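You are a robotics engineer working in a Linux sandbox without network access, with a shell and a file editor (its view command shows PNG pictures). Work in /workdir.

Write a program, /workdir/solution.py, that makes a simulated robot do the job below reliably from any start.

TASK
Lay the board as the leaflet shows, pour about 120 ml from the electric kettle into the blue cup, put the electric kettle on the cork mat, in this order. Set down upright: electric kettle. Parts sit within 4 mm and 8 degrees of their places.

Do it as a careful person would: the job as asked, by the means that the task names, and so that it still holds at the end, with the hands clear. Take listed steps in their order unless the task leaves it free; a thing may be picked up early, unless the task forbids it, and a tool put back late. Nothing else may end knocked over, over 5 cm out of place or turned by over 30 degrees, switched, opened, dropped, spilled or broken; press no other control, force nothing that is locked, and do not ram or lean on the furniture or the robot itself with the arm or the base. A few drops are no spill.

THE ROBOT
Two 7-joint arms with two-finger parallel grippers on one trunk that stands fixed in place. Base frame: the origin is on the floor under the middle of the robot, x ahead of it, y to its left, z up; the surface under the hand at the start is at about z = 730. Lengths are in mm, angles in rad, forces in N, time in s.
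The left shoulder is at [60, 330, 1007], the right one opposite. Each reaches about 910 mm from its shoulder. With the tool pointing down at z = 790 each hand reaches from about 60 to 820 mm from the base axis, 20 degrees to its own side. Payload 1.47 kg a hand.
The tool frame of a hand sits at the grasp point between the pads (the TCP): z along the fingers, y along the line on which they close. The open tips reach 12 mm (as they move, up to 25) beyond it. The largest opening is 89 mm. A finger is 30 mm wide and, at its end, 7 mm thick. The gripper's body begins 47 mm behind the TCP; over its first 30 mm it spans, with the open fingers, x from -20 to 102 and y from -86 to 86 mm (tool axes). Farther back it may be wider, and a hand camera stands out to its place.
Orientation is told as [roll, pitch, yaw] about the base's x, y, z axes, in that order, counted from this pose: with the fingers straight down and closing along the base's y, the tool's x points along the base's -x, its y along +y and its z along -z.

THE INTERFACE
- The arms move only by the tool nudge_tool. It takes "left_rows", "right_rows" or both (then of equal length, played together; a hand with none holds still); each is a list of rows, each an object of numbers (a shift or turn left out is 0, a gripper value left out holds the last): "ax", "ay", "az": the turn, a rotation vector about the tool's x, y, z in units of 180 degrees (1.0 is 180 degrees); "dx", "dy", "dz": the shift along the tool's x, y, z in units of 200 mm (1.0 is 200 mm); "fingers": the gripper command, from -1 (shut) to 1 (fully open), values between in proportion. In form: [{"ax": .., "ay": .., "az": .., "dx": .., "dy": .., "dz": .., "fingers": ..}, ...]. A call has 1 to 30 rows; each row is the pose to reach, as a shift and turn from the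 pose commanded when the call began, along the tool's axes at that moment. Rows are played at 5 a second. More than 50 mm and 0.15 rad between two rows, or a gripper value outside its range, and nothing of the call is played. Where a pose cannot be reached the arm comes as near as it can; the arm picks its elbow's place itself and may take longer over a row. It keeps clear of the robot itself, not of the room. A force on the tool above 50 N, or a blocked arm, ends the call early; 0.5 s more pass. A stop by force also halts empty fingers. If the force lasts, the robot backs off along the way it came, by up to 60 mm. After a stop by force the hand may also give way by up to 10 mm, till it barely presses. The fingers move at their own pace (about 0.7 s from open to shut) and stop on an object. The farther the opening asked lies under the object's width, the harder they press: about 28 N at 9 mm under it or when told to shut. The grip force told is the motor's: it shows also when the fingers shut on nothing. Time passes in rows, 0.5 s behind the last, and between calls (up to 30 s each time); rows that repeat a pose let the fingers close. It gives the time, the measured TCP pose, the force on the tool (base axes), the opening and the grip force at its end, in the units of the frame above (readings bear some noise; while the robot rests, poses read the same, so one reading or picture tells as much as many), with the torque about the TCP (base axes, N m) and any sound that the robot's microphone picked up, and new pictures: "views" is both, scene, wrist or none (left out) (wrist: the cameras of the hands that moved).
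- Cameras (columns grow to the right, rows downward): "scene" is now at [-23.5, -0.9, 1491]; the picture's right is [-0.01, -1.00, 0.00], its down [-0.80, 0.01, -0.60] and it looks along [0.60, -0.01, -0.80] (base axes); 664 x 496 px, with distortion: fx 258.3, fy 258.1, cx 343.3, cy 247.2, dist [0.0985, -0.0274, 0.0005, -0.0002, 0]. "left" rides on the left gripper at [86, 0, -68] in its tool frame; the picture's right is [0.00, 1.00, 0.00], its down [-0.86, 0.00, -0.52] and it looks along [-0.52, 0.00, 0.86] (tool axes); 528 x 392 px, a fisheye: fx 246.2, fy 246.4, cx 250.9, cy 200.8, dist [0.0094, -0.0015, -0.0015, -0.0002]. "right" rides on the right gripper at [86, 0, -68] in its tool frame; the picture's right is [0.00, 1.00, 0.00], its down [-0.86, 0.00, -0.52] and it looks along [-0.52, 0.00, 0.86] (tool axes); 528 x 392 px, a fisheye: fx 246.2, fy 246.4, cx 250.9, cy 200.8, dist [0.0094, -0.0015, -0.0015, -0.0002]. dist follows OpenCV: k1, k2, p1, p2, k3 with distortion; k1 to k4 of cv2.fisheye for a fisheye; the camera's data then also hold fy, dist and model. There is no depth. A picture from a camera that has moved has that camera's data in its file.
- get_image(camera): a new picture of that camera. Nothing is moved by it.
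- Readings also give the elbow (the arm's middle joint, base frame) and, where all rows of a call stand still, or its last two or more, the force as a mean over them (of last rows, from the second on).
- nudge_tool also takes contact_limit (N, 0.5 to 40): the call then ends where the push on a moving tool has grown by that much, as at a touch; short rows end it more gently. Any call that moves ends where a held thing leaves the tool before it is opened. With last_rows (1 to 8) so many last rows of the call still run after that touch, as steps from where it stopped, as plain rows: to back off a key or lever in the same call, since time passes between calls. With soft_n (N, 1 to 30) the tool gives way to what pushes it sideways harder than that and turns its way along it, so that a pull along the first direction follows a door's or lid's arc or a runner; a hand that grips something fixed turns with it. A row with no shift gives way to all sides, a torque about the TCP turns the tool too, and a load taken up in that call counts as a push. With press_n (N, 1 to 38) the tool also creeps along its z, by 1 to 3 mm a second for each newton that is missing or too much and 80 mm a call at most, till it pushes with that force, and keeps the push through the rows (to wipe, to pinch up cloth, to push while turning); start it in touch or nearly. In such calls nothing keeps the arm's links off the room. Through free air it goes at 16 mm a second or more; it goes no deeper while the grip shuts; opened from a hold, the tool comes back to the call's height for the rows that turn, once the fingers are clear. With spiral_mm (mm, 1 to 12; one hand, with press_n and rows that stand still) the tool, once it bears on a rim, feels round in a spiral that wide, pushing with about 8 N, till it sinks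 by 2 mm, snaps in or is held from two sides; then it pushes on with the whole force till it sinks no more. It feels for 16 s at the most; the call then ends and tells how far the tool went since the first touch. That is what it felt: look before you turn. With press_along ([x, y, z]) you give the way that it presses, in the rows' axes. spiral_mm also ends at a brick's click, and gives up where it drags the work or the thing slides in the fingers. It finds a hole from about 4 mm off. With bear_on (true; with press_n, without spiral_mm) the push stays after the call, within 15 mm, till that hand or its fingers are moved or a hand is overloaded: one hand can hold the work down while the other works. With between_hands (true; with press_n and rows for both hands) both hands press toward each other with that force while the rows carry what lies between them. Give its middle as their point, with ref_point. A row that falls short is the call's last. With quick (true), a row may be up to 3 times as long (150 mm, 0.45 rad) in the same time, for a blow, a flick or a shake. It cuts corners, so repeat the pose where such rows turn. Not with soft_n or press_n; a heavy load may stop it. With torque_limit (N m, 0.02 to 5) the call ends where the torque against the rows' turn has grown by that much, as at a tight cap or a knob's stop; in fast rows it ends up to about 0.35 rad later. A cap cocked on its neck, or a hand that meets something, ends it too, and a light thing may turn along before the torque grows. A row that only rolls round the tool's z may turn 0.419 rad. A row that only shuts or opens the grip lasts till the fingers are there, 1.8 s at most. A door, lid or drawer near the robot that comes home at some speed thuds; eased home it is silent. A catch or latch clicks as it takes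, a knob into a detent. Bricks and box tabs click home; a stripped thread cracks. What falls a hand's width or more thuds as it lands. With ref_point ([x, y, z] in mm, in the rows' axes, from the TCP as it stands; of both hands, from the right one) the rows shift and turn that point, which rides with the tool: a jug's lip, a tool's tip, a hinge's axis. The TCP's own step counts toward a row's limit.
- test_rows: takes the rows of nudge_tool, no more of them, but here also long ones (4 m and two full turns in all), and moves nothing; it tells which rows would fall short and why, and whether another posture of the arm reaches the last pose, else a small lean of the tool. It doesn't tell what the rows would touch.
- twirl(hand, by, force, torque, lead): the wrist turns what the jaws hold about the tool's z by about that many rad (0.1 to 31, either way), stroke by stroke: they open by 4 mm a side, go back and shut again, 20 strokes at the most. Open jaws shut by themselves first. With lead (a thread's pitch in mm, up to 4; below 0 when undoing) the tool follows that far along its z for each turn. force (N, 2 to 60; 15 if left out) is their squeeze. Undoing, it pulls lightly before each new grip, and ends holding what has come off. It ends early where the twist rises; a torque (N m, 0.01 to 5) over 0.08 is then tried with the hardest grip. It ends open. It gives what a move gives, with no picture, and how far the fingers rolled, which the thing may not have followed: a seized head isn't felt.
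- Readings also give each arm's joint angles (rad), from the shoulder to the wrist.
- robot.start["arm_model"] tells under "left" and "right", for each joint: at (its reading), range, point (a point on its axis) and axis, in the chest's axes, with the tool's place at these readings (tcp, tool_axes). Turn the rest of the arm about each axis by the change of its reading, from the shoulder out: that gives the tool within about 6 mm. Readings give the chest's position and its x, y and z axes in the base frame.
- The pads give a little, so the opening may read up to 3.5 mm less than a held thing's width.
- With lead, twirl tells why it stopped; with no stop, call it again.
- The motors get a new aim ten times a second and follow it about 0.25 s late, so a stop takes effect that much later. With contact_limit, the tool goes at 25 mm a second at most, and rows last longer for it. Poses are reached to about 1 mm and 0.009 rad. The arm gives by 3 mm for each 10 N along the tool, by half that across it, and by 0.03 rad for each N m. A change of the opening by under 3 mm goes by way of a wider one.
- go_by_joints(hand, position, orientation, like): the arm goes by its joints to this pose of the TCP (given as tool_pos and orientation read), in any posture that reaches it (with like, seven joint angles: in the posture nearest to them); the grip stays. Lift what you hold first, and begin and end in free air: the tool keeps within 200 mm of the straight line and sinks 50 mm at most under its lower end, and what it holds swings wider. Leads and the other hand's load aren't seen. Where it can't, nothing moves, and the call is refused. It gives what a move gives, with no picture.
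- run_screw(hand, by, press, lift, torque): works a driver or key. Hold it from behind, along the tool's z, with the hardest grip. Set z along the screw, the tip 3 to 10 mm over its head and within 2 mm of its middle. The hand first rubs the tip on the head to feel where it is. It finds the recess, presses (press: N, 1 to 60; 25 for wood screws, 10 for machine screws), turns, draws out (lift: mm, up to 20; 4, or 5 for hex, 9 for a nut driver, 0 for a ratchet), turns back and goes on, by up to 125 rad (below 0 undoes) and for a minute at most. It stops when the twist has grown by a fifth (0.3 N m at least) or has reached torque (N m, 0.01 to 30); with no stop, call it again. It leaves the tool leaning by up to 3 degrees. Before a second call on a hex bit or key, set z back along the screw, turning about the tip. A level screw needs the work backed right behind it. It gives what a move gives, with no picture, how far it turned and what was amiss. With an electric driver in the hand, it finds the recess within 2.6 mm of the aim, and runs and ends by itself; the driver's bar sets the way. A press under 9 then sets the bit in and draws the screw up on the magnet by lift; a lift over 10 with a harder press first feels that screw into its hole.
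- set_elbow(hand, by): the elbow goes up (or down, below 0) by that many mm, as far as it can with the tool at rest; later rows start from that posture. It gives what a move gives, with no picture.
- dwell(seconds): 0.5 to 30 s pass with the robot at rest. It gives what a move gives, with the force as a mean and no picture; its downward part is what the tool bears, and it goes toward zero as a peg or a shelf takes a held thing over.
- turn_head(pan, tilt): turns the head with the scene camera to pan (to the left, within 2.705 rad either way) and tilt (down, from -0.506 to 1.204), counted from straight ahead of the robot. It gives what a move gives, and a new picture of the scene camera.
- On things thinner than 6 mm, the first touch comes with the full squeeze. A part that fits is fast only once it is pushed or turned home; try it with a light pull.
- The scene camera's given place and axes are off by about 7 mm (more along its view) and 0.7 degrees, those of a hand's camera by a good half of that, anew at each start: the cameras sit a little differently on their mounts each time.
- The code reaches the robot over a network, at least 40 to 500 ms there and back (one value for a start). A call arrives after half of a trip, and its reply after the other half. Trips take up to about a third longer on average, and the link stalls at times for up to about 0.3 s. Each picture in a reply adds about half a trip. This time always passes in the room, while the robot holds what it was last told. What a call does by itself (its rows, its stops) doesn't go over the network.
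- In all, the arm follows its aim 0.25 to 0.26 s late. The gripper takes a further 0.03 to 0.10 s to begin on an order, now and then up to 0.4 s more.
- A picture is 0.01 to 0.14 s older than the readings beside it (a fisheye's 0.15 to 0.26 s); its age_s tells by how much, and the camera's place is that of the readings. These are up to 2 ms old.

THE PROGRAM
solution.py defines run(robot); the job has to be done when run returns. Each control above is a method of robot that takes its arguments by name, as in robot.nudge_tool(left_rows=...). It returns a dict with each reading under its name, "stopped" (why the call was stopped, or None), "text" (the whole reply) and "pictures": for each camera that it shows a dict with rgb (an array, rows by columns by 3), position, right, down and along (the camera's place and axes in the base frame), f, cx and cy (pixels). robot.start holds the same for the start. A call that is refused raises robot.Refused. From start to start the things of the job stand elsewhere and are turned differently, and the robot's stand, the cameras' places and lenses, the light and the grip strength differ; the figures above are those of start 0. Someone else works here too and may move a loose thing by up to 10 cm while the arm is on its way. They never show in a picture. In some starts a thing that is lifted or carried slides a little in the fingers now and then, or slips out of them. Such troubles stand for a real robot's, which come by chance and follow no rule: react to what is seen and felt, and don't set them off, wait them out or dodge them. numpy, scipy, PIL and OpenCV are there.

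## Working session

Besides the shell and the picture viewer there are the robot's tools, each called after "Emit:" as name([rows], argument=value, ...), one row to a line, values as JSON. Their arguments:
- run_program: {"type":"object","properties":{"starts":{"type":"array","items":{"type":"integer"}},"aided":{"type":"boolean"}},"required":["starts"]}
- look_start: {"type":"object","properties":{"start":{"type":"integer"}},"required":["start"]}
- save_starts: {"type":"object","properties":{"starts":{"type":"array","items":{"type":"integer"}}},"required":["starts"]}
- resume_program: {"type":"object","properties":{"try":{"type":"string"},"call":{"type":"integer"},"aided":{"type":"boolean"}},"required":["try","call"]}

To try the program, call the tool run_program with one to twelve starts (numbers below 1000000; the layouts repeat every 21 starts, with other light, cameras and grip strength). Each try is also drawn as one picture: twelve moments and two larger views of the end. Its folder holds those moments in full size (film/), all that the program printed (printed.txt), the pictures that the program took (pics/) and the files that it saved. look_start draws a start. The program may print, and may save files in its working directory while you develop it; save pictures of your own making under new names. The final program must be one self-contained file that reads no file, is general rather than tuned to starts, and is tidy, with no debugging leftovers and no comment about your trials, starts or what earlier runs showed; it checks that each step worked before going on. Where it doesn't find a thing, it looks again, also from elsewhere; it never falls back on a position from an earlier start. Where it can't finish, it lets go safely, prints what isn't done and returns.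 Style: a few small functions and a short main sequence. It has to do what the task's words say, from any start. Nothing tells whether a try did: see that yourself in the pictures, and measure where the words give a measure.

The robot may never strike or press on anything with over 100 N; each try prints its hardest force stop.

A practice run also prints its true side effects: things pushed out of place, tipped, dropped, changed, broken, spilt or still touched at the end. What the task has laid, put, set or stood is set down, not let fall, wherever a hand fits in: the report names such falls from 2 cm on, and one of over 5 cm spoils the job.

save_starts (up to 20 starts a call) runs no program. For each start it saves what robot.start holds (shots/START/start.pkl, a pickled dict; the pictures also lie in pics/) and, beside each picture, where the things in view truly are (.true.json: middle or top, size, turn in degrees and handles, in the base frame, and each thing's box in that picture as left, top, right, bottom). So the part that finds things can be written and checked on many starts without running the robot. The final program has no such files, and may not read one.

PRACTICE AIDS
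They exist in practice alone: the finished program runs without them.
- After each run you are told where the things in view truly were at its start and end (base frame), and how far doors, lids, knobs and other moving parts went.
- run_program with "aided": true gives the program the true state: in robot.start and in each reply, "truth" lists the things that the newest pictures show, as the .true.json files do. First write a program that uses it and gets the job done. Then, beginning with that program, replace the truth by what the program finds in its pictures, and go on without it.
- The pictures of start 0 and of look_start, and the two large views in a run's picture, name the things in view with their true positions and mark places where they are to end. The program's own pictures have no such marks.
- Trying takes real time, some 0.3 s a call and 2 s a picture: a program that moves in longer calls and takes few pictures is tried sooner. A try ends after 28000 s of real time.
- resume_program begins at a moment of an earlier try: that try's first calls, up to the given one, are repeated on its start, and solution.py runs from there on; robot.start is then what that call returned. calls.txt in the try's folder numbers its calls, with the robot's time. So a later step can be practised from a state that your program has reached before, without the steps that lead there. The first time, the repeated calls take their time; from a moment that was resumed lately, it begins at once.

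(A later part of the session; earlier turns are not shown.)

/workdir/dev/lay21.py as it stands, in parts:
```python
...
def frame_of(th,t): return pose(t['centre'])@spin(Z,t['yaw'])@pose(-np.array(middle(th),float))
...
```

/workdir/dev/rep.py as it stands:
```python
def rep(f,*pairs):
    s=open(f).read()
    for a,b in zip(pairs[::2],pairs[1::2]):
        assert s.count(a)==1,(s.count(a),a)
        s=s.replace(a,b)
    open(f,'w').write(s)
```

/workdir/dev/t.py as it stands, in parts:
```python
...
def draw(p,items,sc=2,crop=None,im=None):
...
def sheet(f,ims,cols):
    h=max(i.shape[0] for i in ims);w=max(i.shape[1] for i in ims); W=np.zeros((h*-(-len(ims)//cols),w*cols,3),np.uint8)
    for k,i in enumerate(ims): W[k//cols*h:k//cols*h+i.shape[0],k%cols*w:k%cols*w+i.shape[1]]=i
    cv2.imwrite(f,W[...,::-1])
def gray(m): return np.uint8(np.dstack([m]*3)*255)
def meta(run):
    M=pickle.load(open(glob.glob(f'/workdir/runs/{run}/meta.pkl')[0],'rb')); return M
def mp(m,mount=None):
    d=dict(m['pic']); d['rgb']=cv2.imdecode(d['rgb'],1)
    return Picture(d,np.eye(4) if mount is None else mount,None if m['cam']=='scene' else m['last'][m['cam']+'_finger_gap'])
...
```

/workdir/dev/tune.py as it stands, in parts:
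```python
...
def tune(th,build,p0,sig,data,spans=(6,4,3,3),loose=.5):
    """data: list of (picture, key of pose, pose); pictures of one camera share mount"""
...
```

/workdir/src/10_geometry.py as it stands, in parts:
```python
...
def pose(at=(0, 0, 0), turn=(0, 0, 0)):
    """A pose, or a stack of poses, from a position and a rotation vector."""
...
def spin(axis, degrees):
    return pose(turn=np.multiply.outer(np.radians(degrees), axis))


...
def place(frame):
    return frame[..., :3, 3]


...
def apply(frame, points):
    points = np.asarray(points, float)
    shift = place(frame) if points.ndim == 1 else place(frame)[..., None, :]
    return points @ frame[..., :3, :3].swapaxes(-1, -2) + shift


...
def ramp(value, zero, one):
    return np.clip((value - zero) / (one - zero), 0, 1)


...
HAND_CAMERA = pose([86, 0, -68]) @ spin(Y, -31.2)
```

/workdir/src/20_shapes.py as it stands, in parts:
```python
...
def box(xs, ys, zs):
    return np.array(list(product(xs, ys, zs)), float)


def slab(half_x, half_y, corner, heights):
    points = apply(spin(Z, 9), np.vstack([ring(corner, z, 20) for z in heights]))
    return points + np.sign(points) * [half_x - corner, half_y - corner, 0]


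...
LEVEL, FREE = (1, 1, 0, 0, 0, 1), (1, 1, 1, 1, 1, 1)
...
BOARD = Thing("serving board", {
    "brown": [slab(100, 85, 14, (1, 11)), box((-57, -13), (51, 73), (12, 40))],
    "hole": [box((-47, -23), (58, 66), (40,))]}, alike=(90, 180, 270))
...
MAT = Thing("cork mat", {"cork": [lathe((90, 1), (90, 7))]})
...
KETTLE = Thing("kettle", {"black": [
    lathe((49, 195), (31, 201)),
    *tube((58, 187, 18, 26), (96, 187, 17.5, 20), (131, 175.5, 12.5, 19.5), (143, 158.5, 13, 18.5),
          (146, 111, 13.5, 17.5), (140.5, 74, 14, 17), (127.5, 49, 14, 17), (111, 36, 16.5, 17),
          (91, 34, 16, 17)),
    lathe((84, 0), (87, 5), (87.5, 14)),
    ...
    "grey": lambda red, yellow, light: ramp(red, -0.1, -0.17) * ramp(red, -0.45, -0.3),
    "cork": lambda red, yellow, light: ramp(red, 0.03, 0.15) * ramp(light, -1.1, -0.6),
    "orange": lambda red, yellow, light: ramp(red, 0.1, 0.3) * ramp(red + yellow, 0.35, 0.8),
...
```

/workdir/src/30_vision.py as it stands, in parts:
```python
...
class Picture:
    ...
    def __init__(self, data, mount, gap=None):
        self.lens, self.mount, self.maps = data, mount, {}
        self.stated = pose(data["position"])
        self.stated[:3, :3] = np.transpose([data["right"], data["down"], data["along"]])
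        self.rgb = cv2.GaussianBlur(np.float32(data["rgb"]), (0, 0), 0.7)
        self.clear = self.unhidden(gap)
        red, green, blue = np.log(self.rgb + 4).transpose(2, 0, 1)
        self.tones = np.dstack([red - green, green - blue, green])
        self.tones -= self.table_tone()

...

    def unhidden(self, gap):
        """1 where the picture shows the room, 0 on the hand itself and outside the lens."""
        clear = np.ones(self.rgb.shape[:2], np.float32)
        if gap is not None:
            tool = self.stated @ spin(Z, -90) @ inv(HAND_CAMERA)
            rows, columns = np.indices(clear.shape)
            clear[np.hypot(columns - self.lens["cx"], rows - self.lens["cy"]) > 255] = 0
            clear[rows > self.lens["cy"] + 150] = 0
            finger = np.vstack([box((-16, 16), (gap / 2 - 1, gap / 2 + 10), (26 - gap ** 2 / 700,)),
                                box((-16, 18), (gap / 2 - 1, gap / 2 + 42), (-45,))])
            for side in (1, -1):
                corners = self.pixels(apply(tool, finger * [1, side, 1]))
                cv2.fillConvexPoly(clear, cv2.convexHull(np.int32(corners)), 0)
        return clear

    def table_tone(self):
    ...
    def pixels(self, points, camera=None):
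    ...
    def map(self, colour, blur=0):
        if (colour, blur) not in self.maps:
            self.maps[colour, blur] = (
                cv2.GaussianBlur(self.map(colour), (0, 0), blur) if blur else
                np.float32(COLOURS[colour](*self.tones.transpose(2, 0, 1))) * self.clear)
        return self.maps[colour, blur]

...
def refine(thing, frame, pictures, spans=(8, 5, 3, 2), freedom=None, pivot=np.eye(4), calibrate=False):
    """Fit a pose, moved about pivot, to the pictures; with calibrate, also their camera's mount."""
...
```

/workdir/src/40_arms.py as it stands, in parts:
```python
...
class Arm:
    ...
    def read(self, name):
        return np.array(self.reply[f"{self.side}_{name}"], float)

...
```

```bash
cd /workdir && cat src/60_lay.py src/70_kettle.py src/80_pour.py src/90_main.py
```

```text
# ---------------------------------------------------------------- grasping and carrying

def seize(table, arm, grasp, posture, pictures):
    """Close the hand on a thing. False if it is no longer where it was seen, or not between the pads."""
    thing = grasp.thing
    arm.travel(table.at[thing] @ grasp.hold @ pose(-Z * 100), posture)
    for distance in (80, 55 if thing is KETTLE else 30):
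        arm.move(table.at[thing] @ grasp.hold @ pose(-Z * distance), 15, gap=grasp.gap + 15, contact_limit=6)
        picture = arm.look()
        if refine(thing, table.at[thing], [picture], (8, 4, 2))[1] < 0.6 * thing.enough:
            arm.move(arm.tool @ pose(-Z * 40))
            return False
    table.at[thing], _ = settle(thing, table.at[thing], [*pictures, picture], (4, 2))
    goal, arm.grasp = table.at[thing] @ grasp.hold, grasp
    arm.move(goal @ pose(-Z * (distance - 5)), 3, gap=grasp.gap)
    if arm.move(goal @ pose(-Z * 3), 5, contact_limit=5) and arm.move_exactly(goal):
        arm.grip(0)
        if arm.holding:
            return True
    arm.let_go()
    return False


def carry(table, arm, goal, step=20, turn=0.1):
    """Take the held thing to the goal pose, no higher above what is on the way than need be."""
    relief = table.relief(without=[arm.grasp.thing], margin=15)
    points = np.vstack([apply(inv(arm.grasp.hold), arm.grasp.thing.points), hand_points(arm.gap)])
    path = arm.way_round(goal @ arm.grasp.hold)
    lift = np.maximum(0, (30 if arm.grasp.thing is KETTLE else 10) - table.headroom(relief, path, points))
    path[:, 2, 3] += [lift[max(0, i - 3):i + 4].max() for i in range(len(path))]
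    return arm.follow(arm.smooth(path, step, turn))


def check_hold(arm, pictures, freedom, spans=(8, 5, 3, 2)):
    """See how the thing now sits in the fingers. False if it cannot be made out there."""
    frame, quality = refine(arm.grasp.thing, arm.load, pictures, spans, freedom, arm.grasp.hold)
    if quality > 0.35:
        arm.grasp = replace(arm.grasp, hold=inv(frame) @ arm.tool)
    return quality > 0.35


# ---------------------------------------------------------------- laying the board

GRASPS = [
    *[Grasp(STICK, pose(Z * 68) @ spin(Z, yaw) @ DOWN, 7, 28) for yaw in (0, 180)],
    *[Grasp(SPOON, pose([5, 0, z]) @ spin(Z, yaw) @ DOWN, 6.8, 18, z - 28) for yaw in (0, 180) for z in (28, 31)],
    *[Grasp(CUP, pose(Z * (59 if lean else 66)) @ spin(Z, yaw) @ spin(Y, lean) @ DOWN, 79.5, OPEN,
            abs(lean) / 10 + abs(np.sin(np.radians(yaw))))
      for yaw in [*range(-45, 46, 15), *range(135, 226, 15)] for lean in (0, 20, -20, 40, 55, 65)],
]


def seat_of(table, part):
    return table.at[BOARD] @ LEAFLET[part]


def choose_grasp(table, part):
    """A grasp for which the hand has room and reach both here and on the board, and its posture."""
    relief, options, paths = table.relief(without=[part]), [], []
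    for grasp in (grasp for grasp in GRASPS if grasp.thing is part):
        ends = np.array([table.at[part], seat_of(table, part)]) @ grasp.hold
        if table.headroom(relief, ends, hand_points(grasp.gap)).min() > 0:
            for long_way in (False, True):
                options.append((grasp, grasp.dislike + long_way / 2))
                paths.append([ends[0], *sweep(*lifted(ends, 80), long_way), ends[1]])
    if not options:
        raise Trouble(f"no room to grasp the {part.name}")
    costs, postures = table.left.rate(paths)
    best = np.argmin(costs + [dislike for _, dislike in options])
    return options[best][0], postures[best]


def feel_into_slot(arm, goal):
    """Dab round the aim until the stick drops into the slot, 28 mm above its seat."""
    for shift in [(0, 0, 0), *ring(1, 0, 6), *ring(2, 0, 10), *ring(3.2, 0, 14)]:
        aim = pose(shift) @ goal
        arm.move_exactly(lifted(aim, 30.5), 3)
        if arm.move(lifted(aim, 23), 1.5, contact_limit=2.5):
            return aim
    return None


def set_in_place(table, part):
    """Carry the part to its place on the board, lower it till it touches and let go."""
    arm, hover = table.left, 40 if part is STICK else 22
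    arm.move(lifted(arm.tool, 42), 7)
    for _ in range(4):
        if arm.holding and carry(table, arm, lifted(seat_of(table, part), 45)):
            arm.move(lifted(seat_of(table, part) @ arm.grasp.hold, hover), 8, contact_limit=5)
        if not arm.holding:
            break
        if table.track(BOARD, arm.look()):
            goal = seat_of(table, part) @ arm.grasp.hold
            if part is STICK:
                goal = feel_into_slot(arm, goal)
                if goal is None:
                    continue
            arm.move_exactly(lifted(goal, 8), 4)
            arm.move(lifted(goal, -3), 1, contact_limit=2.5)
            break
    table.at[part] = arm.load
    arm.let_go()


def seated(table, part):
    if part is STICK:
        table.at[part] = facing(table.at[part], seat_of(table, part))
    return near(table.at[part], seat_of(table, part), 2.8, 6)


def lay(table, part):
    """Put a part in its place, and do it again until it is seen to sit there."""
    for _ in range(7):
        pictures = table.find(part, [place(table.at[TRAY]) + Z * 40])
        if near(table.at[part], seat_of(table, part), 120, 181):
            table.track(BOARD, pictures[-1])
        if seated(table, part):
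            return
        if seize(table, table.left, *choose_grasp(table, part), pictures):
            set_in_place(table, part)
    raise Trouble(f"the {part.name} does not sit in its place")


def facing(stick, wanted):
    """Of the poses in which the stick looks the same, the one turned most like wanted."""
    flips = [about(Z * 52.5, spin(axis, 180)) for axis in (X * 0, X, Y, Z)]
    return max((stick @ flip for flip in flips), key=lambda frame: 3 * frame[2, 2] + frame[:3, 0] @ wanted[:3, 0])


def lay_board(table):
    table.map_others(table.survey(BOARD, TRAY, CUP, MAT, KETTLE))
    table.calibrate()
    for part in LEAFLET:
        lay(table, part)


# ---------------------------------------------------------------- taking the kettle

HANDLE_GRASPS = [Grasp(KETTLE, pose([146, 0, 108]) @ spin(Z, -90) @ spin(Y, 90 - pitch) @ DOWN, 30, 50, pitch / 10, 15)
                 for pitch in (10, 17)]
TOP_GRASPS = [Grasp(KETTLE, pose([115, 0, 192]) @ pose(turn=np.radians(lean)) @ spin(Z, flip) @ DOWN, 42, 68, norm(lean) / 15, 15)
              for lean in box((-28, -14, 0, 14, 28), (-45, -35, -20, 0, 20), (0,)) for flip in (0, 180)]
TOP_GRASPS = [grasp for grasp in TOP_GRASPS if apply(grasp.hold, box((-20, 102), (-16, 16), (-47,)))[:, 2].min() > 210]


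def pouring(cup, heading, tilt):
    """The kettle with its spout over the cup, the handle toward heading."""
    height = 97 + 2.6 * max(0, 68 - tilt)
    return pose(cup + Z * height) @ spin(Z, heading) @ pose(X * 8) @ spin(Y, -tilt) @ pose(-SPOUT)


def pour_headings(table, hold, lead=(), postures=1):
    """The best direction for the handle while pouring, and the posture to begin the lead poses in."""
    cup, relief = place(table.at[CUP]), table.relief(without=[KETTLE, CUP], margin=15)
    points = np.vstack([KETTLE.points, apply(hold, hand_points(30))])
    headings, paths, crowding = np.arange(-150, 1, 10), [], []
    for heading in headings:
        kettles = np.array([pouring(cup, heading, tilt) for tilt in (0, 45, 68, 90)])
        crowding.append(20 * ramp(table.headroom(relief, kettles[2], points), 12, -40) ** 0.5)
        paths.append([*lead, *sweep([table.right.tool, *lead][-1], kettles[0] @ hold, count=5), *kettles @ hold])
    costs, starts = table.right.rate(paths, postures)
    best = np.argmin(costs + crowding + abs(headings + 80) / 30)
    log('  headings', costs, np.array(crowding), headings[best])
    return headings[best], starts[best]


def handle_heading(table):
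    """Where the kettle's handle points, counted from straight away from the right shoulder."""
    kettle = table.at[KETTLE]
    return wrapped(bearing(kettle[:3, 0]) - bearing(place(kettle) - table.right.linkage.points[0]))


def handle_grasp(table):
    """The grasp through the handle, if the hand can get there as the kettle stands."""
    relief = table.relief(without=[KETTLE], margin=15)
    tools = [table.at[KETTLE] @ grasp.hold for grasp in HANDLE_GRASPS]
    leads = np.array([[tool @ pose(-Z * 100), tool, lifted(tool, 120)] for tool in tools])
    costs = table.right.rate(leads)[0] + [grasp.dislike for grasp in HANDLE_GRASPS]
    costs[table.headroom(relief, leads, hand_points(60)).min(axis=1) < 0] = np.inf
    best = np.argmin(costs)
    log('  handle costs', costs)
    if costs[best] > Arm.TOO_AWKWARD or abs(handle_heading(table) + 88) > 45:
        return None, None
    return HANDLE_GRASPS[best], pour_headings(table, HANDLE_GRASPS[best].hold, leads[best], 14)[1]


def turning(table):
    """A grasp on top of the handle, its posture and a stroke that turns the handle to the robot's right."""
    def stroke(degrees):
        return table.at[KETTLE] @ pose(-X * 30) @ spin(Z, np.linspace(0, degrees, 10)) @ pose(X * 30)

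    def crowding(degrees):
        return ramp(table.headroom(relief, stroke(degrees), KETTLE.points), -1, -5).mean()

    relief = table.relief(without=[KETTLE], margin=10)
    heading = handle_heading(table)
    needed = min(((-105 - heading) % 360, (-80 - heading) % -360), key=lambda way: abs(way - 30) + 500 * crowding(way))
    options = list(product(TOP_GRASPS, needed * np.array([1, 0.7, 0.45, 0.25])))
    paths = np.array([stroke(degrees) @ grasp.hold for grasp, degrees in options])
    costs, postures = table.right.rate(np.hstack([paths[:, :1] @ pose(-Z * 60), paths[:, ::3]]), 8)
    costs += [grasp.dislike + abs(needed - degrees) / 10 for grasp, degrees in options]
    costs[table.headroom(relief, paths, hand_points(70)).min(axis=1) < 0] += 100
    best = np.argmin(costs)
    log('  turning', needed, options[best][1], costs[best], options[best][0].hold[:3, 2], options[best][0].hold[0, 0], crowding(needed))
    return options[best][0], postures[best], paths[best]


def sagged(grasp):
    """The grasp once the kettle's weight has pried the fingers apart a little."""
    return replace(grasp, hold=about(place(grasp.hold), spin(Y, 14)) @ grasp.hold)


def take_kettle(table):
    """Lift the kettle by its handle, after turning it on the table if need be."""
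    arm = table.right
    for _ in range(8):
        pictures = table.find(KETTLE)
        grasp, posture = handle_grasp(table)
        if grasp is None:
            grasp, posture, stroke = turning(table)
            if seize(table, arm, grasp, posture, pictures):
                arm.follow(arm.smooth(stroke, 6, 0.06), contact_limit=20)
                table.at[KETTLE] = arm.load
                arm.let_go()
        elif seize(table, arm, grasp, posture, pictures):
            arm.move(lifted(arm.tool, 80), 5)
            arm.grasp = sagged(grasp)
            return
    raise Trouble("cannot get hold of the kettle")


# ---------------------------------------------------------------- pouring

WANTED = 120


def water_in(cup, picture):
    """Millilitres in the cup, from where the grey water ends on the far side of its blue wall."""
    heights = np.arange(5, 68, 0.25)
    radii = np.interp(heights, *np.transpose(CUP_BODY)[::-1]) - 3
    away = bearing(place(cup) - place(picture.camera)) + np.arange(-36, 37, 2)
    wall = place(cup) + apply(spin(Z, away), np.c_[radii, 0 * radii, heights])
    red = np.median(sample(picture.rgb[..., 0], picture.pixels(wall)), axis=0) + 4
    drop = (red[:-12] - red[12:]) * (heights[6:-6] > 17)
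    level = drop.argmax() + 6
    if red[level - 12] < 1.3 * red[level:level + 13].min() or heights[level] < 18:
        return 0
    return np.pi * (radii[:level] ** 2).sum() * 0.25 / 1000


def watch(table, spot, yaws, distances):
    """Bring the left camera to look at a spot; its poses at the distances, the first taken now."""
    paths = [[view(spot, distance, yaw, 57) for distance in distances] for yaw in yaws]
    costs, postures = table.left.rate(paths)
    costs[table.headroom(table.relief([KETTLE], 30), paths, hand_points(OPEN)).min(axis=1) < 20] += 100
    best = np.argmin(costs + np.arange(len(paths)))
    table.left.travel(paths[best][0], postures[best])
    return paths[best]


def bring_to_cup(table):
    """Hold the kettle over the cup with the left camera facing it; the heading of its handle."""
    arm = table.right
    for _ in range(3):
        heading, _ = pour_headings(table, arm.grasp.hold)
        far, close = watch(table, place(table.at[CUP]) + Z * 140, heading + np.array([0, -20, 20, -40, 40]), (340, 250))
        if table.track(BOARD, table.left.look()):
            carry(table, arm, pouring(place(table.at[CUP]), heading, 14), 15, 0.05)
            table.left.move(close)
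            if table.track(BOARD, table.left.look()):
                return heading
            table.left.move(far)
    raise Trouble("cannot bring the kettle to the cup")


def fill_cup(table, heading):
    """Tilt the kettle about its spout, ever more slowly, until the cup holds enough."""
    arm, cup, water = table.right, table.at[CUP], 0
    for _ in range(90):
        picture = table.left.look()
        cup, quality = refine(CUP, cup, [picture], (4, 2), LEVEL)
        if quality < 0.3 or not arm.holding:
            return None
        water, before = water_in(cup, picture), water
        log('  water %.1f tilt %.1f' % (water, tilt_of(arm.load)), apply(arm.load, SPOUT) - place(cup))
        if water + (water - before) / 2 > WANTED:
            return water
        check_hold(arm, [picture], (0.4, 0.1, 0.4, 0.3, 0.3, 0.5), (20, 12, 6, 3))
        tilt = tilt_of(arm.load)
        step = np.clip(62 - tilt, 1.5, 8) if water == 0 else np.clip((7 - water + before) / 10, -0.6, 0.6)
        kettle = arm.load @ about(SPOUT, spin(Y, -step))
        shift = apply(pouring(place(cup), heading, tilt + step), SPOUT) - apply(kettle, SPOUT)
        if tilt > 100 or not arm.move(pose(shift) @ kettle @ arm.grasp.hold, 8, 0.025):
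            return None
    return None


def pour(table):
    table.left.travel(table.left.aside)
    take_kettle(table)
    arm, grasp = table.right, table.right.grasp
    for _ in range(3):
        heading = bring_to_cup(table)
        upright = arm.tool
        water = fill_cup(table, heading)
        arm.move(lifted(arm.load, 20) @ about(SPOUT, spin(Y, 10)) @ arm.grasp.hold, 20, 0.07)
        arm.follow(arm.smooth([lifted(arm.tool, 30), upright], 12, 0.05))
        arm.grasp = grasp
        if water:
            log('=water', water_in(refine(CUP, table.at[CUP], [p := table.left.look()], (4, 2), LEVEL)[0], p))
            return
    raise Trouble("the cup did not fill")


def stand_kettle(table, spot):
    """The upright pose at a spot in which the right hand can best set the kettle down and leave it."""
    arm, relief = table.right, table.relief(without=[KETTLE, MAT], margin=15)
    goals = pose(spot) @ spin(Z, np.arange(-150, 31, 15))
    paths = np.array([[*sweep(arm.tool, tool, count=5), tool @ pose(-Z * 75)] for tool in goals @ arm.grasp.hold])
    costs = arm.rate(paths, postures=1)[0] + [apart(arm.load, goal)[1] / 40 for goal in goals]
    costs[table.headroom(relief, paths[:, -2:], hand_points(60)).min(axis=1) < 0] += 100
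    return goals[np.argmin(costs)]


def put_on_mat(table):
    arm = table.right
    for _ in range(3):
        goal = stand_kettle(table, place(table.at[MAT]) + Z * 8)
        carry(table, arm, lifted(goal, 45), 15, 0.05)
        watch(table, place(goal) + Z * 80, (-80, -60, -100, -40), (430,))
        picture = table.left.look()
        if table.track(MAT, picture):
            break
    check_hold(arm, [picture], (0.4, 0.1, 0.4, 0.3, 0.3, 0.5), (20, 12, 6, 3))
    goal[:2, 3] = place(table.at[MAT])[:2]
    arm.move(lifted(goal, 25) @ arm.grasp.hold, 8, 0.03)
    table.left.look()
    arm.move(lifted(goal, -25) @ arm.grasp.hold, 2, contact_limit=10)
    table.left.look()
    table.at[KETTLE] = goal
    arm.let_go()
    table.left.look()


def run(robot):
    table = Table(robot)
    lay_board(table)
    pour(table)
    put_on_mat(table)
    table.survey(KETTLE)
```

```bash
cd /workdir && cat build.sh lg.sh dev/shim.py dev/t.py dev/lay21.py dev/rep.py dev/tune.py mont.py; nproc; free -g; df -h . | tail -1
```

```text
#!/bin/bash
# ./build.sh dev [extra.py] | final
cd /workdir; cat src/*.py > solution.py
[ -n "$2" ] && cat $2 >> solution.py
[ "$1" = dev ] && cat dev/shim.py >> solution.py
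python3 -m py_compile solution.py && wc -l solution.py
#!/bin/bash
# lg.sh run-glob [grep-pattern]
for R in /workdir/runs/$1; do echo "== $(basename $R)"; grep -v '^[0-9/]* \. ' $R/log.txt | grep -E "${2:-.}" | cut -c1-${3:-170}; done


# ======== dev shim
import pickle as _pk, traceback as _tb, inspect as _in, time as _tm
_LOG=open('log.txt','w'); _META=[]; _TRUTH={}; _CLK=[0,0]
def log(*a):
    with np.printoptions(precision=1,suppress=True,linewidth=220): print('%d/%.0f'%(_CLK[1],_CLK[0]),*a,file=_LOG,flush=True)
_N={BOARD:'serving board',TRAY:'crockery board',MAT:'cork mat',STICK:'drink stick',SPOON:'long teaspoon',CUP:'blue cup',KETTLE:'electric kettle'}
_M={KETTLE:[36.5,0,101.5],CUP:[15,0,36],STICK:[0,0,52.5],SPOON:[0,0,7.3],BOARD:[0,0,20],MAT:[0,0,4],TRAY:[0,0,18]}
def _err(th,T):
    t=_TRUTH.get(_N[th])
    if not t: return 'at',place(T),round(bearing(T[:3,0]))
    y=wrapped(bearing(T[:3,0])-t['yaw'])
    if th in (STICK,TRAY): y=wrapped(2*y)/2
    return np.r_[apply(T,_M[th])-t['centre'],y*(th is not MAT),np.degrees(np.arccos(min(1,T[2,2])))-t['tilt']]
def _where(): return '<'.join(f.function for f in _in.stack(0)[2:9] if f.function not in ('w','call','follow','<module>','run','_run_code','_run_module_as_main','move'))[:60]
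class _Robot:
    def __init__(s,r): s.r=r; s.start=r.start; s.Refused=r.Refused; s.last=r.start; s.table=None
    def __getattr__(s,n):
        def call(**k):
            _CLK[1]+=1
            try: r=getattr(s.r,n)(**k)
            except s.Refused as e: log('!REFUSED',n,e,_where()); raise
            if 'left_tool_pos' in r: s.last=r; _CLK[0]=r['clock']
            for t in r.get('truth') or []:
                o=_TRUTH.get(t['name']); _TRUTH[t['name']]=t
                if o and t['name'] in ('serving board','crockery board','cork mat','cup','saucer','serving leaflet') and norm(np.subtract(o['centre'],t['centre']))>1.8: log('!MOVED',t['name'],o['centre'],t['centre'],o['yaw'],t['yaw'])
            for c in r.get('pictures') or {}:
                p=dict(r['pictures'][c]); p['rgb']=cv2.imencode('.png',p['rgb'])[1]
                _META.append(dict(cam=c,pic=p,call=_CLK[1],where=_where(),truth=dict(_TRUTH),last={a:b for a,b in s.last.items() if a not in ('pictures','arm_model')}))
            h=k.get('hand') or ('left' if 'left_rows' in k else 'right')
            extra=[l[:150] for l in r['text'].split('\n') if n not in('get_image','turn_head') and not l.startswith(('clock','left_','right_','chest','head','right joints allow','left joints allow','stopped','truth'))]
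            if n in('nudge_tool','go_by_joints'):
                log('.' if not (r['stopped'] or extra) else '!',n[:2],h[0],np.array(r[h+'_tool_pos']),'F',np.array(r[h+'_force']),'T',r[h+'_wrist_torque'],'g',r[h+'_finger_gap'],r[h+'_finger_force'],_where(),(r['stopped'] or '')[11:90],extra or '')
            elif extra: log('!',n,extra)
            return r
        return call
def _wrap(name,after):
    f=globals()[name]
    def w(*a,**k):
        r=f(*a,**k)
        if _in.stack(0)[1].function not in ('search','settle','<genexpr>','<listcomp>'): after(r,*a)
        return r
    globals()[name]=w
for _n in ('search','settle','refine'):
    _wrap(_n,lambda r,th,*a,_n=_n: log(' ',_n,th.name,'pic',len(_META)-1,'q %.2f'%r[1],_err(th,r[0]),_where()))
def _final():
    t=_TRUTH.get('serving board')
    if not t: return
    B=pose([*t['centre'][:2],730])@spin(Z,t['yaw'])
    log('=FINAL',*[_err(p,B@s) for p,s in LEAFLET.items()],'kettle',place(_true(KETTLE))-place(_true(MAT)),_TRUTH['electric kettle']['tilt'])
_T=[]
_ti=Table.__init__
def _init(s,r): _ti(s,r); _T.append(s)
Table.__init__=_init
_look=Arm.look
def _look2(s):
    p=_look(s)
    for a in (_T[0].left,_T[0].right):
        if a.holding and a.grasp.thing is not KETTLE: log('  inhand',a.grasp.thing.name,_err(a.grasp.thing,a.load))
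    return p
Arm.look=_look2
_WEIGH=globals().get('_WEIGH',0)
def _weigh():
    if _WEIGH: f=[_T[0].robot.r.dwell(seconds=.5)['right_force'][2] for _ in range(_WEIGH)]; _CLK[1]+=_WEIGH; log('=weight %.1f g +- %.1f'%(-np.mean(f)/.00981,np.std(f)/.00981/_WEIGH**.5))
_btc,_pom=bring_to_cup,put_on_mat
def bring_to_cup(t): r=_btc(t); _weigh(); return r
def put_on_mat(t): _weigh(); return _pom(t)
_run=run
def run(robot):
    t0=_tm.time()
    try: _run(_Robot(robot))
    except Exception: log('!CRASH',_tb.format_exc())
    _final(); log('=real time',round(_tm.time()-t0),'cpu',round(_tm.process_time()))
    _pk.dump(_META,open('meta.pkl','wb'))
def _true(th): t=_TRUTH[_N[th]]; return pose(t['centre'])@spin(Z,t['yaw'])@pose(-np.array(_M[th],float))
import glob,pickle,json,time,sys,os
for f in sorted(glob.glob('/workdir/src/*.py')): exec(compile(open(f).read(),f,'exec'))
np.set_printoptions(precision=2,suppress=True,linewidth=200)
NAMES={'serving board':BOARD,'crockery board':TRAY,'cork mat':MAT,'drink stick':STICK,'long teaspoon':SPOON,'blue cup':CUP,'electric kettle':KETTLE}
def topic(r,c=None,mount=None,gap=89):
    c=c or list(r['pictures'])[0]; m=np.eye(4) if mount is None else mount
    if c=='scene': return Picture(r['pictures'][c],m)
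    return Picture(r['pictures'][c],m,gap)
def lp(f,mount=None,gap=89): return topic(pickle.load(open(f,'rb')),None,mount,gap)
def middle(th): return {KETTLE:[36.5,0,101.5],CUP:[15,0,36],STICK:[0,0,52.5],SPOON:[0,0,7.3],BOARD:[0,0,20],MAT:[0,0,4],TRAY:[0,0,18]}[th]
def err(th,T,t):
    y=wrapped(bearing(T[:3,0])-t['yaw'])
    if th in (STICK,TRAY): y=wrapped(2*y)/2
    if th is MAT: y=0
    return np.r_[apply(T,middle(th))-t['centre'],y,np.degrees(np.arccos(min(1,T[2,2])))-t['tilt']]
def draw(p,items,sc=2,crop=None,im=None):
    im=cv2.resize(np.uint8(255*(p.rgb/255)**.7) if im is None else im,None,fx=sc,fy=sc,interpolation=cv2.INTER_CUBIC)
    im[cv2.resize(p.clear,im.shape[1::-1])<.5,2]=120; allp=[]
    for th,T in items:
        for pcs in th.pieces.values():
            u=p.pixels(apply(T,outline(pcs,apply(inv(T),place(p.camera)))[0])); allp.append(u)
            for x,y in np.int32(np.round((u+.5)*sc-.5)):
                if 0<=x<im.shape[1] and 0<=y<im.shape[0]: im[y,x]=(0,255,0)
    if crop:
        u=np.vstack(allp); c=(u.min(0)+u.max(0))/2*sc; im=cv2.getRectSubPix(im,(crop,crop),(int(c[0])+.5,int(c[1])+.5))
    return im
def sheet(f,ims,cols):
    h=max(i.shape[0] for i in ims);w=max(i.shape[1] for i in ims); W=np.zeros((h*-(-len(ims)//cols),w*cols,3),np.uint8)
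    for k,i in enumerate(ims): W[k//cols*h:k//cols*h+i.shape[0],k%cols*w:k%cols*w+i.shape[1]]=i
    cv2.imwrite(f,W[...,::-1])
def gray(m): return np.uint8(np.dstack([m]*3)*255)
def meta(run):
    M=pickle.load(open(glob.glob(f'/workdir/runs/{run}/meta.pkl')[0],'rb')); return M
def mp(m,mount=None):
    d=dict(m['pic']); d['rgb']=cv2.imdecode(d['rgb'],1)
    return Picture(d,np.eye(4) if mount is None else mount,None if m['cam']=='scene' else m['last'][m['cam']+'_finger_gap'])
def mtool(m,h): r=m['last']; return pose(r[h+'_tool_pos'],Rotation.from_euler('xyz',r[h+'_orientation']).as_rotvec())@DOWN
exec(open('/workdir/dev/t.py').read())
class FakeRobot:
    class Refused(Exception): pass
    def __init__(s,n): s.start=pickle.load(open(f'/workdir/shots/{n}/start.pkl','rb'))
def truths(n):
    T={}
    for f in glob.glob(f'/workdir/shots/{n}/pics/*.true.json'):
        j=json.load(open(f))
        for t in (j if isinstance(j,list) else j.get('things') or j.get('truth')): T[t['name']]=t
    return T
def frame_of(th,t): return pose(t['centre'])@spin(Z,t['yaw'])@pose(-np.array(middle(th),float))
def fake(n):
    tb=Table(FakeRobot(n)); T=truths(n)
    for k,th in NAMES.items():
        if k in T: tb.at[th]=frame_of(th,T[k])
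    return tb,T
def rep(f,*pairs):
    s=open(f).read()
    for a,b in zip(pairs[::2],pairs[1::2]):
        assert s.count(a)==1,(s.count(a),a)
        s=s.replace(a,b)
    open(f,'w').write(s)
exec(open('/workdir/dev/lay21.py').read())
from scipy.optimize import least_squares
def tune(th,build,p0,sig,data,spans=(6,4,3,3),loose=.5):
    """data: list of (picture, key of pose, pose); pictures of one camera share mount"""
    p=np.array(p0,float); keys={k:T for _,k,T in data}; mounts={id(d[0].mount):d[0].mount for d in data}
    kl,ml=list(keys),list(mounts); x=np.zeros(len(p)+6*len(ml)+3*len(kl))
    S=np.r_[np.broadcast_to(sig,len(p)),np.tile([3,3,3,.008,.008,.008],len(ml)),np.tile([loose,loose,loose/60],len(kl))]
    def unpack(x):
        v=x*S; m=v[len(p):len(p)+6*len(ml)].reshape(-1,6); k=v[len(p)+6*len(ml):].reshape(-1,3)
        for i,a in zip(ml,m): mounts[i][:]=pose(a[:3],a[3:])
        th.pieces={th.colour:build(p+v[:len(p)])}
        return {n:keys[n]@pose([a[0],a[1],0],Z*a[2]) for n,a in zip(kl,k)},np.vstack(th.pieces[th.colour])
    for span in spans:
        P,V=unpack(x); obs=[]
        for pic,k,_ in data:
            pts,tg,nm,w=edges(th,P[k],pic,span); eye=apply(inv(P[k]),place(pic.camera))
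            # express each point as a mix of two vertices
            I=[];J=[];U=[]
            for q in pts:
                d=V-q; n=norm(d,axis=1)+1e-9; i=n.argsort()[:40]; c=(d[i]/n[i,None])@(d/n[:,None]).T; a,b=np.unravel_index(c.argmin(),c.shape)
                I.append(i[a]);J.append(b);U.append(n[i[a]]/(n[i[a]]+n[b]))
            obs.append((np.array(I,int),np.array(J,int),np.array(U)[:,None],tg,nm,w))
        def f(x):
            P,V=unpack(x); r=[x]
            for (pic,k,_),(I,J,U,tg,nm,w) in zip(data,obs):
                e=misses(P[k],pic,(V[I]*(1-U)+V[J]*U,tg,nm,w)); r.append(.5*np.sqrt(w)*np.sign(e)*np.sqrt(np.log1p((e/span*4)**2))*span/4)
            return np.concatenate(r)
        x=least_squares(f,x,max_nfev=6).x; P,V=unpack(x)
        print(span,np.round([agreement(th,P[k],pic) for pic,k,_ in data],2).mean())
    print([ (place(m).round(1),np.degrees(turn_of(m)).round(2)) for m in mounts.values()])
    print(np.round([agreement(th,P[k],pic) for pic,k,_ in data],2))
    return p+(x*S)[:len(p)],P
import sys,pickle
from PIL import Image, ImageDraw
# mont.py out cols scale rot files...
out,cols,sc,rot=sys.argv[1],int(sys.argv[2]),float(sys.argv[3]),int(sys.argv[4])
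ims=[]
for f in sys.argv[5:]:
    crop=None
    if '@' in f: f,c=f.split('@'); crop=tuple(map(int,c.split(',')))
    if f.endswith('pkl'):
        r=pickle.load(open(f,'rb')); im=Image.fromarray(list(r['pictures'].values())[0]['rgb'] if 'pictures' in r else r['rgb'])
    else: im=Image.open(f).convert('RGB')
    if crop: im=im.crop(crop)
    if rot: im=im.rotate(180)
    im=im.resize((int(im.width*sc),int(im.height*sc)),Image.LANCZOS)
    ImageDraw.Draw(im).text((2,2),f[-28:],fill=(255,255,0))
    ims.append(im)
w=max(i.width for i in ims);h=max(i.height for i in ims)
W=Image.new('RGB',(w*cols,h*((len(ims)+cols-1)//cols)))
for k,i in enumerate(ims): W.paste(i,(k%cols*w,k//cols*h))
W.save(out)
2
               total        used        free      shared  buff/cache   available
Mem:               3           0           3           0           0           3
Swap:              0           0           0
/dev/vda        252G  2.0G   80G   3% /
```

View /workdir/start0/pics/000_scene.png

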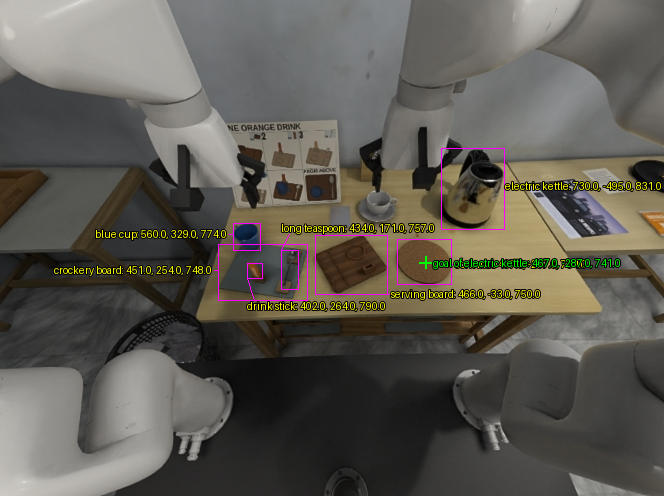

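```bash
cd /workdir && python3 - <<'E'
exec(open('dev/rep.py').read())
rep('src/20_shapes.py','''ramp(red, 0.03, 0.15) * ramp(light, -1.1, -0.6),''','''ramp(red, 0.03, 0.15) * (1 + ramp(light, -1.1, -0.6)) / 2,''')
rep('src/30_vision.py','''            for side in (1, -1):
                corners = self.pixels(apply(tool, finger * [1, side, 1]))
                cv2.fillConvexPoly(clear, cv2.convexHull(np.int32(corners)), 0)
        return clear
''','''            self.hide(tool, [finger, finger * [1, -1, 1]])

    def hide(self, frame, solids):
        """Leave out of account what lies behind these solids."""
        for solid in solids:
            cv2.fillConvexPoly(self.clear, cv2.convexHull(np.int32(self.pixels(apply(frame, solid)))), 0)
        self.maps = {}
''','''        self.clear = self.unhidden(gap)
''','''        self.clear = np.ones(self.rgb.shape[:2], np.float32)
        if gap is not None:
            self.hide_hand(gap)
''')
s=open('src/30_vision.py').read()
a=s.index('    def unhidden'); b=s.index('    def hide(self')
s=s[:a]+'''    def hide_hand(self, gap):
        """Leave out of account the rim of the lens and the hand that carries it."""
        rows, columns = np.indices(self.clear.shape)
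        self.clear[np.hypot(columns - self.lens["cx"], rows - self.lens["cy"]) > 255] = 0
        self.clear[rows > self.lens["cy"] + 150] = 0
        finger = np.vstack([box((-16, 16), (gap / 2 - 1, gap / 2 + 10), (26 - gap ** 2 / 700,)),
                            box((-16, 18), (gap / 2 - 1, gap / 2 + 42), (-45,))])
        self.hide(self.stated @ spin(Z, -90) @ inv(HAND_CAMERA), [finger, finger * [1, -1, 1]])

'''+s[b:]
open('src/30_vision.py','w').write(s)
E
cat > /tmp/a.py <<'E'
exec(open('/workdir/dev/lay21.py').read())
ims=[]
for r in ('014_start7','014_start2','014_start10'):
    M=meta(r)
    for i,m in enumerate(M):
        if 'put_on_mat' in m['where'] and m['cam']=='left':
            p=mp(m); T=m['truth']; K=frame_of(KETTLE,T['electric kettle']); Mt=frame_of(MAT,T['cork mat'])
            K,q=refine(KETTLE,K,[p],(20,12,6,3),FREE)
            p.hide(K,KETTLE.solids)
            f,qq=refine(MAT,Mt@pose([6,-7,0]),[p])
            print(r,i,q.round(2),place(K)-place(Mt),T['electric kettle']['tilt'],place(f)-place(Mt),qq.round(2))
            if len(ims)<12 and (len(ims)<4 or r!='014_start7') and (len(ims)<8 or r!='014_start2'):
                ims+= [draw(p,[(MAT,f)],1),draw(p,[(MAT,f)],1,im=gray(p.map('cork')))]
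sheet('/tmp/a.png',[i[100:370,80:430] for i in ims],4)
E
python3 /tmp/a.py
```

```text
014_start7 81 0.7 [ 85.89 114.55 144.98] 15 [-0.98  9.04  0.  ] 1.0
014_start7 82 0.68 [ 86.37 114.59 145.23] 15 [-1.13  9.07  0.  ] 1.0
014_start7 83 0.71 [ 85.39 114.21 144.34] 15 [-1.03  8.97  0.  ] 1.0
014_start7 84 0.49 [ 60.48 120.93 127.67] 32 [-1.    8.46  0.  ] 0.95
014_start2 100 0.81 [-7.   12.3  57.81] 14 [-2.02  5.33  0.  ] 1.0
014_start10 87 0.73 [ 47.42  90.92 109.73] 1 [ -7.45 -11.76   0.  ] 0.99
014_start10 88 0.74 [ 46.74  89.4  108.5 ] 1 [ -7.   -11.17   0.  ] 1.0
014_start10 89 0.76 [ 45.84  85.32 106.42] 1 [ -7.04 -11.29   0.  ] 0.99
014_start10 90 0.35 [ 8.66 92.65 52.9 ] 23 [-5.57 -0.06  0.  ] 0.22
```

View /tmp/a.png

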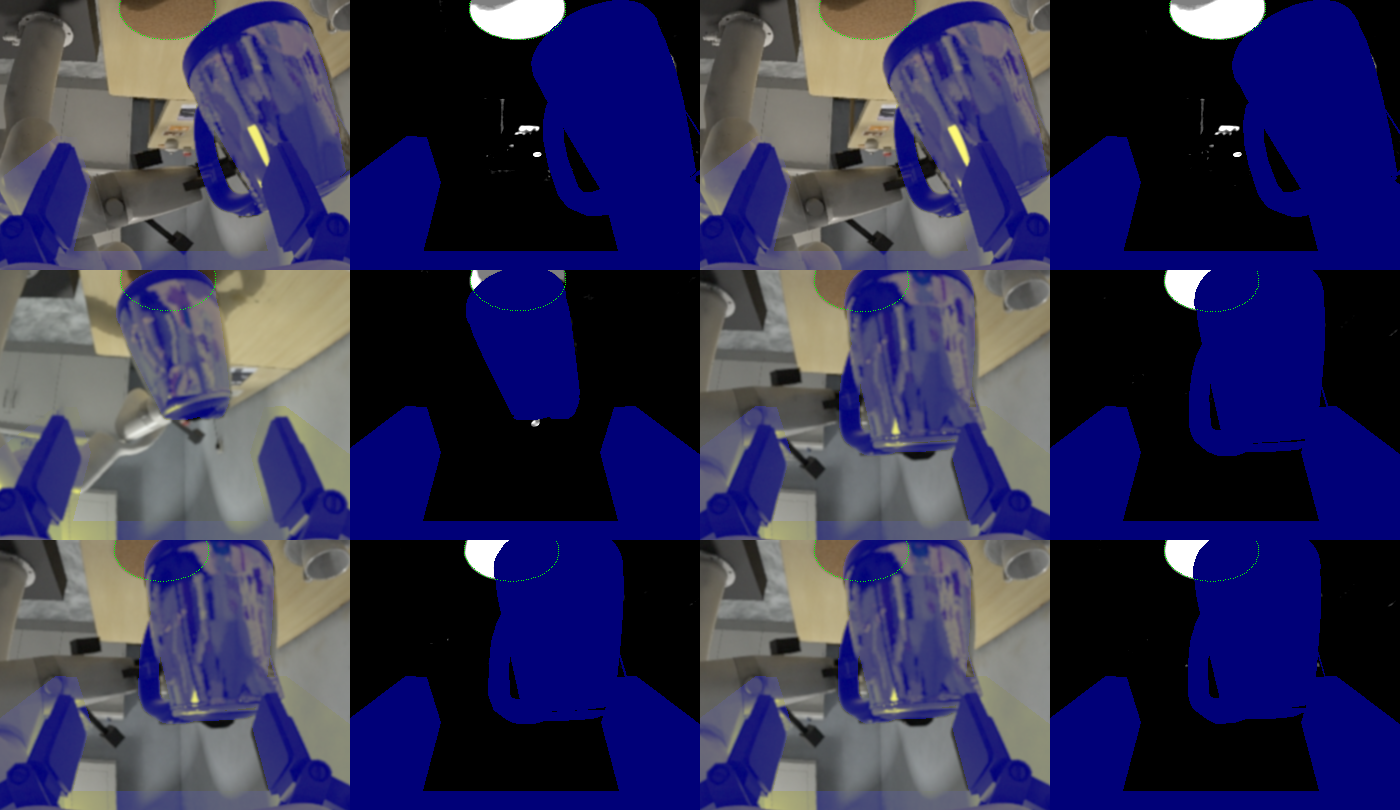

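```bash
cd /workdir; ./lg.sh '014_start[27]' 'serving board|inhand|teaspoon|stick|settle blue|search blue' 120 | awk '{$1=$1};1'
```

```text
== 014_start2
3/5 search serving board pic 0 q 0.99 [ 5.2 -0.4 0. 0.4 0. ] survey<lay_board
3/5 search blue cup pic 0 q 0.92 [ 12.8 4.6 -14.6 63.4 72. ] survey<lay_board
12/28 search serving board pic 4 q 0.68 [-1.8 1.9 0. 0.8 0. ] calibrate<lay_board
12/28 refine serving board pic 4 q 0.91 [ 0.6 0.2 0. -0.1 0. ] calibrate<lay_board
20/43 search drink stick pic 7 q 0.52 [ 1.3 -0.8 0.5 -3.9 0. ] find<lay<lay_board
25/50 refine drink stick pic 8 q 0.82 [ 0.3 3.9 -4.6 1.3 1.8] seize<lay<lay_board
27/52 refine drink stick pic 9 q 0.72 [ 2.3 -5.9 -0.3 -7.4 11.3] seize<lay<lay_board
27/52 settle drink stick pic 9 q 0.54 [ 1.4 -0.9 0.5 -3.3 0. ] seize<lay<lay_board
35/66 inhand drink stick [ 0.6 0.2 -0.1 -0.1 0.3]
35/66 refine serving board pic 10 q 0.72 [-1.4 0.6 0. 0.5 0. ] track<set_in_place<lay<lay_board
71/113 search drink stick pic 13 q 0.68 [-0.4 -0.3 0.5 0.1 0. ] find<lay<lay_board
71/113 refine serving board pic 13 q 0.62 [ 1.2 -1.1 0. -0.1 0. ] track<lay<lay_board
79/126 search teaspoon pic 16 q 0.79 [-2.3 -0.3 0.3 -0.2 0. ] find<lay<lay_board
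87/141 search teaspoon pic 19 q 0.71 [-1.8 -1. 0.3 -0.2 0. ] find<lay<lay_board
92/149 refine teaspoon pic 20 q 0.78 [-2.7 0.2 -2.4 -0.5 2.3] seize<lay<lay_board
94/152 refine teaspoon pic 21 q 0.73 [-2.5 0. -1.2 -0.5 1.8] seize<lay<lay_board
94/152 settle teaspoon pic 21 q 0.68 [-1.5 -0.4 0.3 -0.3 0. ] seize<lay<lay_board
104/169 inhand teaspoon [ 0.5 0.7 0.7 -0.3 -0.8]
104/169 refine serving board pic 22 q 0.65 [ 1.1 -0.4 0. -0.4 0. ] track<set_in_place<lay<lay_board
119/192 search teaspoon pic 25 q 0.82 [ 0.1 0.3 1.8 -0. 1.9] find<lay<lay_board
119/192 refine serving board pic 25 q 0.60 [-1.1 -1.2 0. -0.7 0. ] track<lay<lay_board
127/208 search blue cup pic 28 q 0.67 [ 0.7 -0.4 0.4 0.2 -0. ] find<lay<lay_board
134/224 settle blue cup pic 30 q 0.61 [ 0.4 -0.2 0.4 0.6 0.2] seize<lay<lay_board
151/253 search blue cup pic 33 q 0.87 [ 0.1 0.1 -0.2 0.3 3.5] find<lay<lay_board
158/272 search blue cup pic 36 q 0.80 [-0.9 -0. -0.2 -0. 0.5] find<lay<lay_board
165/286 settle blue cup pic 38 q 0.72 [-1. -0. 0.3 0.2 1. ] seize<lay<lay_board
174/301 inhand blue cup [-1. 2.5 2.9 1.2 -3.6]
174/301 refine serving board pic 39 q 0.42 [-1.8 1.3 0. -0.1 0. ] track<set_in_place<lay<lay_board
188/322 search blue cup pic 42 q 0.77 [-0.9 0.1 0. -0.4 0. ] find<lay<lay_board
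188/322 refine serving board pic 42 q 0.68 [-0.2 -0.6 0. -0.3 0. ] track<lay<lay_board
195/337 settle blue cup pic 44 q 0.75 [-1.1 0.1 0. -0.4 0. ] seize<lay<lay_board
205/351 inhand blue cup [-0.3 0.2 -0.7 -0.3 0.3]
205/351 refine serving board pic 45 q 0.42 [-1.2 1. 0. -0.3 0. ] track<set_in_place<lay<lay_board
219/374 search blue cup pic 48 q 0.77 [-0.9 -0.4 1.4 -1.2 0.8] find<lay<lay_board
219/374 refine serving board pic 48 q 0.66 [-0.8 -0.7 0. -0.7 0. ] track<lay<lay_board
267/484 refine serving board pic 59 q 0.70 [ 1.3 1.3 0. -0. 0. ] track<bring_to_cup<bring_to_cup<pour
270/492 refine serving board pic 60 q 0.55 [ 1.4 1.4 0. -0.3 0. ] track<bring_to_cup<bring_to_cup<pour
== 014_start7
3/10 search serving board pic 0 q 0.96 [11.8 -0.5 0. -0. 0. ] survey<lay_board
3/10 search blue cup pic 0 q 0.77 [ 43.2 47.9 -47.5 16.5 80.7] survey<lay_board
12/32 search serving board pic 4 q 0.80 [0.2 3.3 0. 0.4 0. ] calibrate<lay_board
12/32 refine serving board pic 4 q 0.91 [-0.1 0. 0. -0.1 0. ] calibrate<lay_board
20/49 search drink stick pic 7 q 0.68 [0.6 0.2 0.5 0.2 0. ] find<lay<lay_board
25/58 refine drink stick pic 8 q 0.78 [-1. 2.3 -5.2 5.4 4.6] seize<lay<lay_board
27/61 refine drink stick pic 9 q 0.72 [-0.2 -0.7 -1.2 3.1 4. ] seize<lay<lay_board
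27/61 settle drink stick pic 9 q 0.67 [0.2 0.1 0.5 1.3 0. ] seize<lay<lay_board
37/77 inhand drink stick [ 0. -0.3 -0.4 0.3 0.3]
37/77 refine serving board pic 10 q 0.75 [-0.8 0.3 0. 0.2 0. ] track<set_in_place<lay<lay_board
53/106 search drink stick pic 13 q 0.67 [-0.8 -0.7 0.5 3.4 0. ] find<lay<lay_board
53/106 refine serving board pic 13 q 0.69 [-0.1 0.4 0. -0.2 0. ] track<lay<lay_board
61/121 search teaspoon pic 16 q 0.78 [-0.9 0.8 0.3 1.1 0. ] find<lay<lay_board
69/136 search teaspoon pic 19 q 0.77 [-1.5 0.1 0.3 0.8 0. ] find<lay<lay_board
74/144 refine teaspoon pic 20 q 0.74 [-1.7 0. -3.1 0.5 0.9] seize<lay<lay_board
76/147 refine teaspoon pic 21 q 0.71 [-2. -0.1 -2.3 0.7 1. ] seize<lay<lay_board
76/147 settle teaspoon pic 21 q 0.74 [-0.8 0.2 0.3 0.8 0. ] seize<lay<lay_board
87/167 inhand teaspoon [ 0.3 0.5 -0.7 -0.1 -1.8]
87/167 refine serving board pic 22 q 0.70 [ 0.3 0.1 0. -0.1 0. ] track<set_in_place<lay<lay_board
101/190 search teaspoon pic 25 q 0.82 [0.6 0.6 0.3 0.4 0. ] find<lay<lay_board
101/190 refine serving board pic 25 q 0.73 [ 0.7 1.1 0. -0. 0. ] track<lay<lay_board
109/207 search blue cup pic 28 q 0.66 [0.2 0.1 0. 1.2 0. ] find<lay<lay_board
116/224 settle blue cup pic 30 q 0.61 [-0.1 0.1 0. 0.9 0. ] seize<lay<lay_board
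126/243 inhand blue cup [-0.6 -0.8 -1.3 1.2 0.2]
126/243 refine serving board pic 31 q 0.43 [-0.5 -0.9 0. 0.3 0. ] track<set_in_place<lay<lay_board
139/268 search blue cup pic 34 q 0.80 [ 0.1 -0.6 0. -0. 0. ] find<lay<lay_board
139/268 refine serving board pic 34 q 0.66 [0.7 0.2 0. 0.2 0. ] track<lay<lay_board
162/320 refine serving board pic 40 q 0.57 [-0.7 1.2 0. -0.3 0. ] track<bring_to_cup<bring_to_cup<pour
165/328 refine serving board pic 41 q 0.47 [-0.1 -1.2 0. 0.1 0. ] track<bring_to_cup<bring_to_cup<pour
```

```bash
cd /workdir && cat > /tmp/a.py <<'E'
exec(open('/workdir/dev/tune.py').read())
data=[]
for r in ('014_start7','014_start2','014_start10','013_start4','013_start9'):
    M=meta(r); mount=np.eye(4)
    for i,m in enumerate(M):
        if m['cam']=='left' and m['where'].startswith(('_look2<circle','look<_look2<circle')):
            t=m['truth']['serving board']; B=frame_of(BOARD,t); p=mp(m,mount)
            c=p.pixels(place(B))
            if norm(c-[250,170])<95: data.append((p,(r,tuple(t['centre'])),B))
    print(r,len(data))
def build(p): return [np.vstack([slab(p[0],p[1],p[2],(p[3],p[4]))]), box((p[5],p[6]),(p[7],p[8]),(12,p[9]))]
p,P=tune(BOARD,build,[100,85,14,1,11,-57,-13,51,73,40],2,data[:44],spans=(6,3,2))
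print(p)
E
time python3 /tmp/a.py
```

```text
014_start7 11
014_start2 27
014_start10 42
013_start4 42
013_start9 42
6 0.8247619047619048
3 0.8461904761904762
2 0.8440476190476189
[(array([-0.7,  1.9,  2.6]), array([-0.26, -0.13,  0.09])), (array([0.7, 0.9, 4.4]), array([-0.23,  0.  , -0.33])), (array([ 0.8, -2.3, -4.2]), array([0.46, 0.61, 0.52]))]
[0.94 0.89 0.85 0.86 1.   0.91 0.91 0.77 0.62 0.69 0.73 0.96 0.91 0.85 0.91 0.92 0.9  0.77 0.94 0.96 0.77 0.65 0.64 0.79 0.63 0.63 0.78 1.   1.   0.96 0.91 0.91 0.93 0.93 0.81 0.94 0.91 0.76 0.92
 0.71 0.79 0.79]
[100.44  85.27  15.72   1.93  11.15 -56.54 -12.96  51.26  72.39  39.73]
real	0m7.066s
user	0m8.327s
sys	0m0.455s
```

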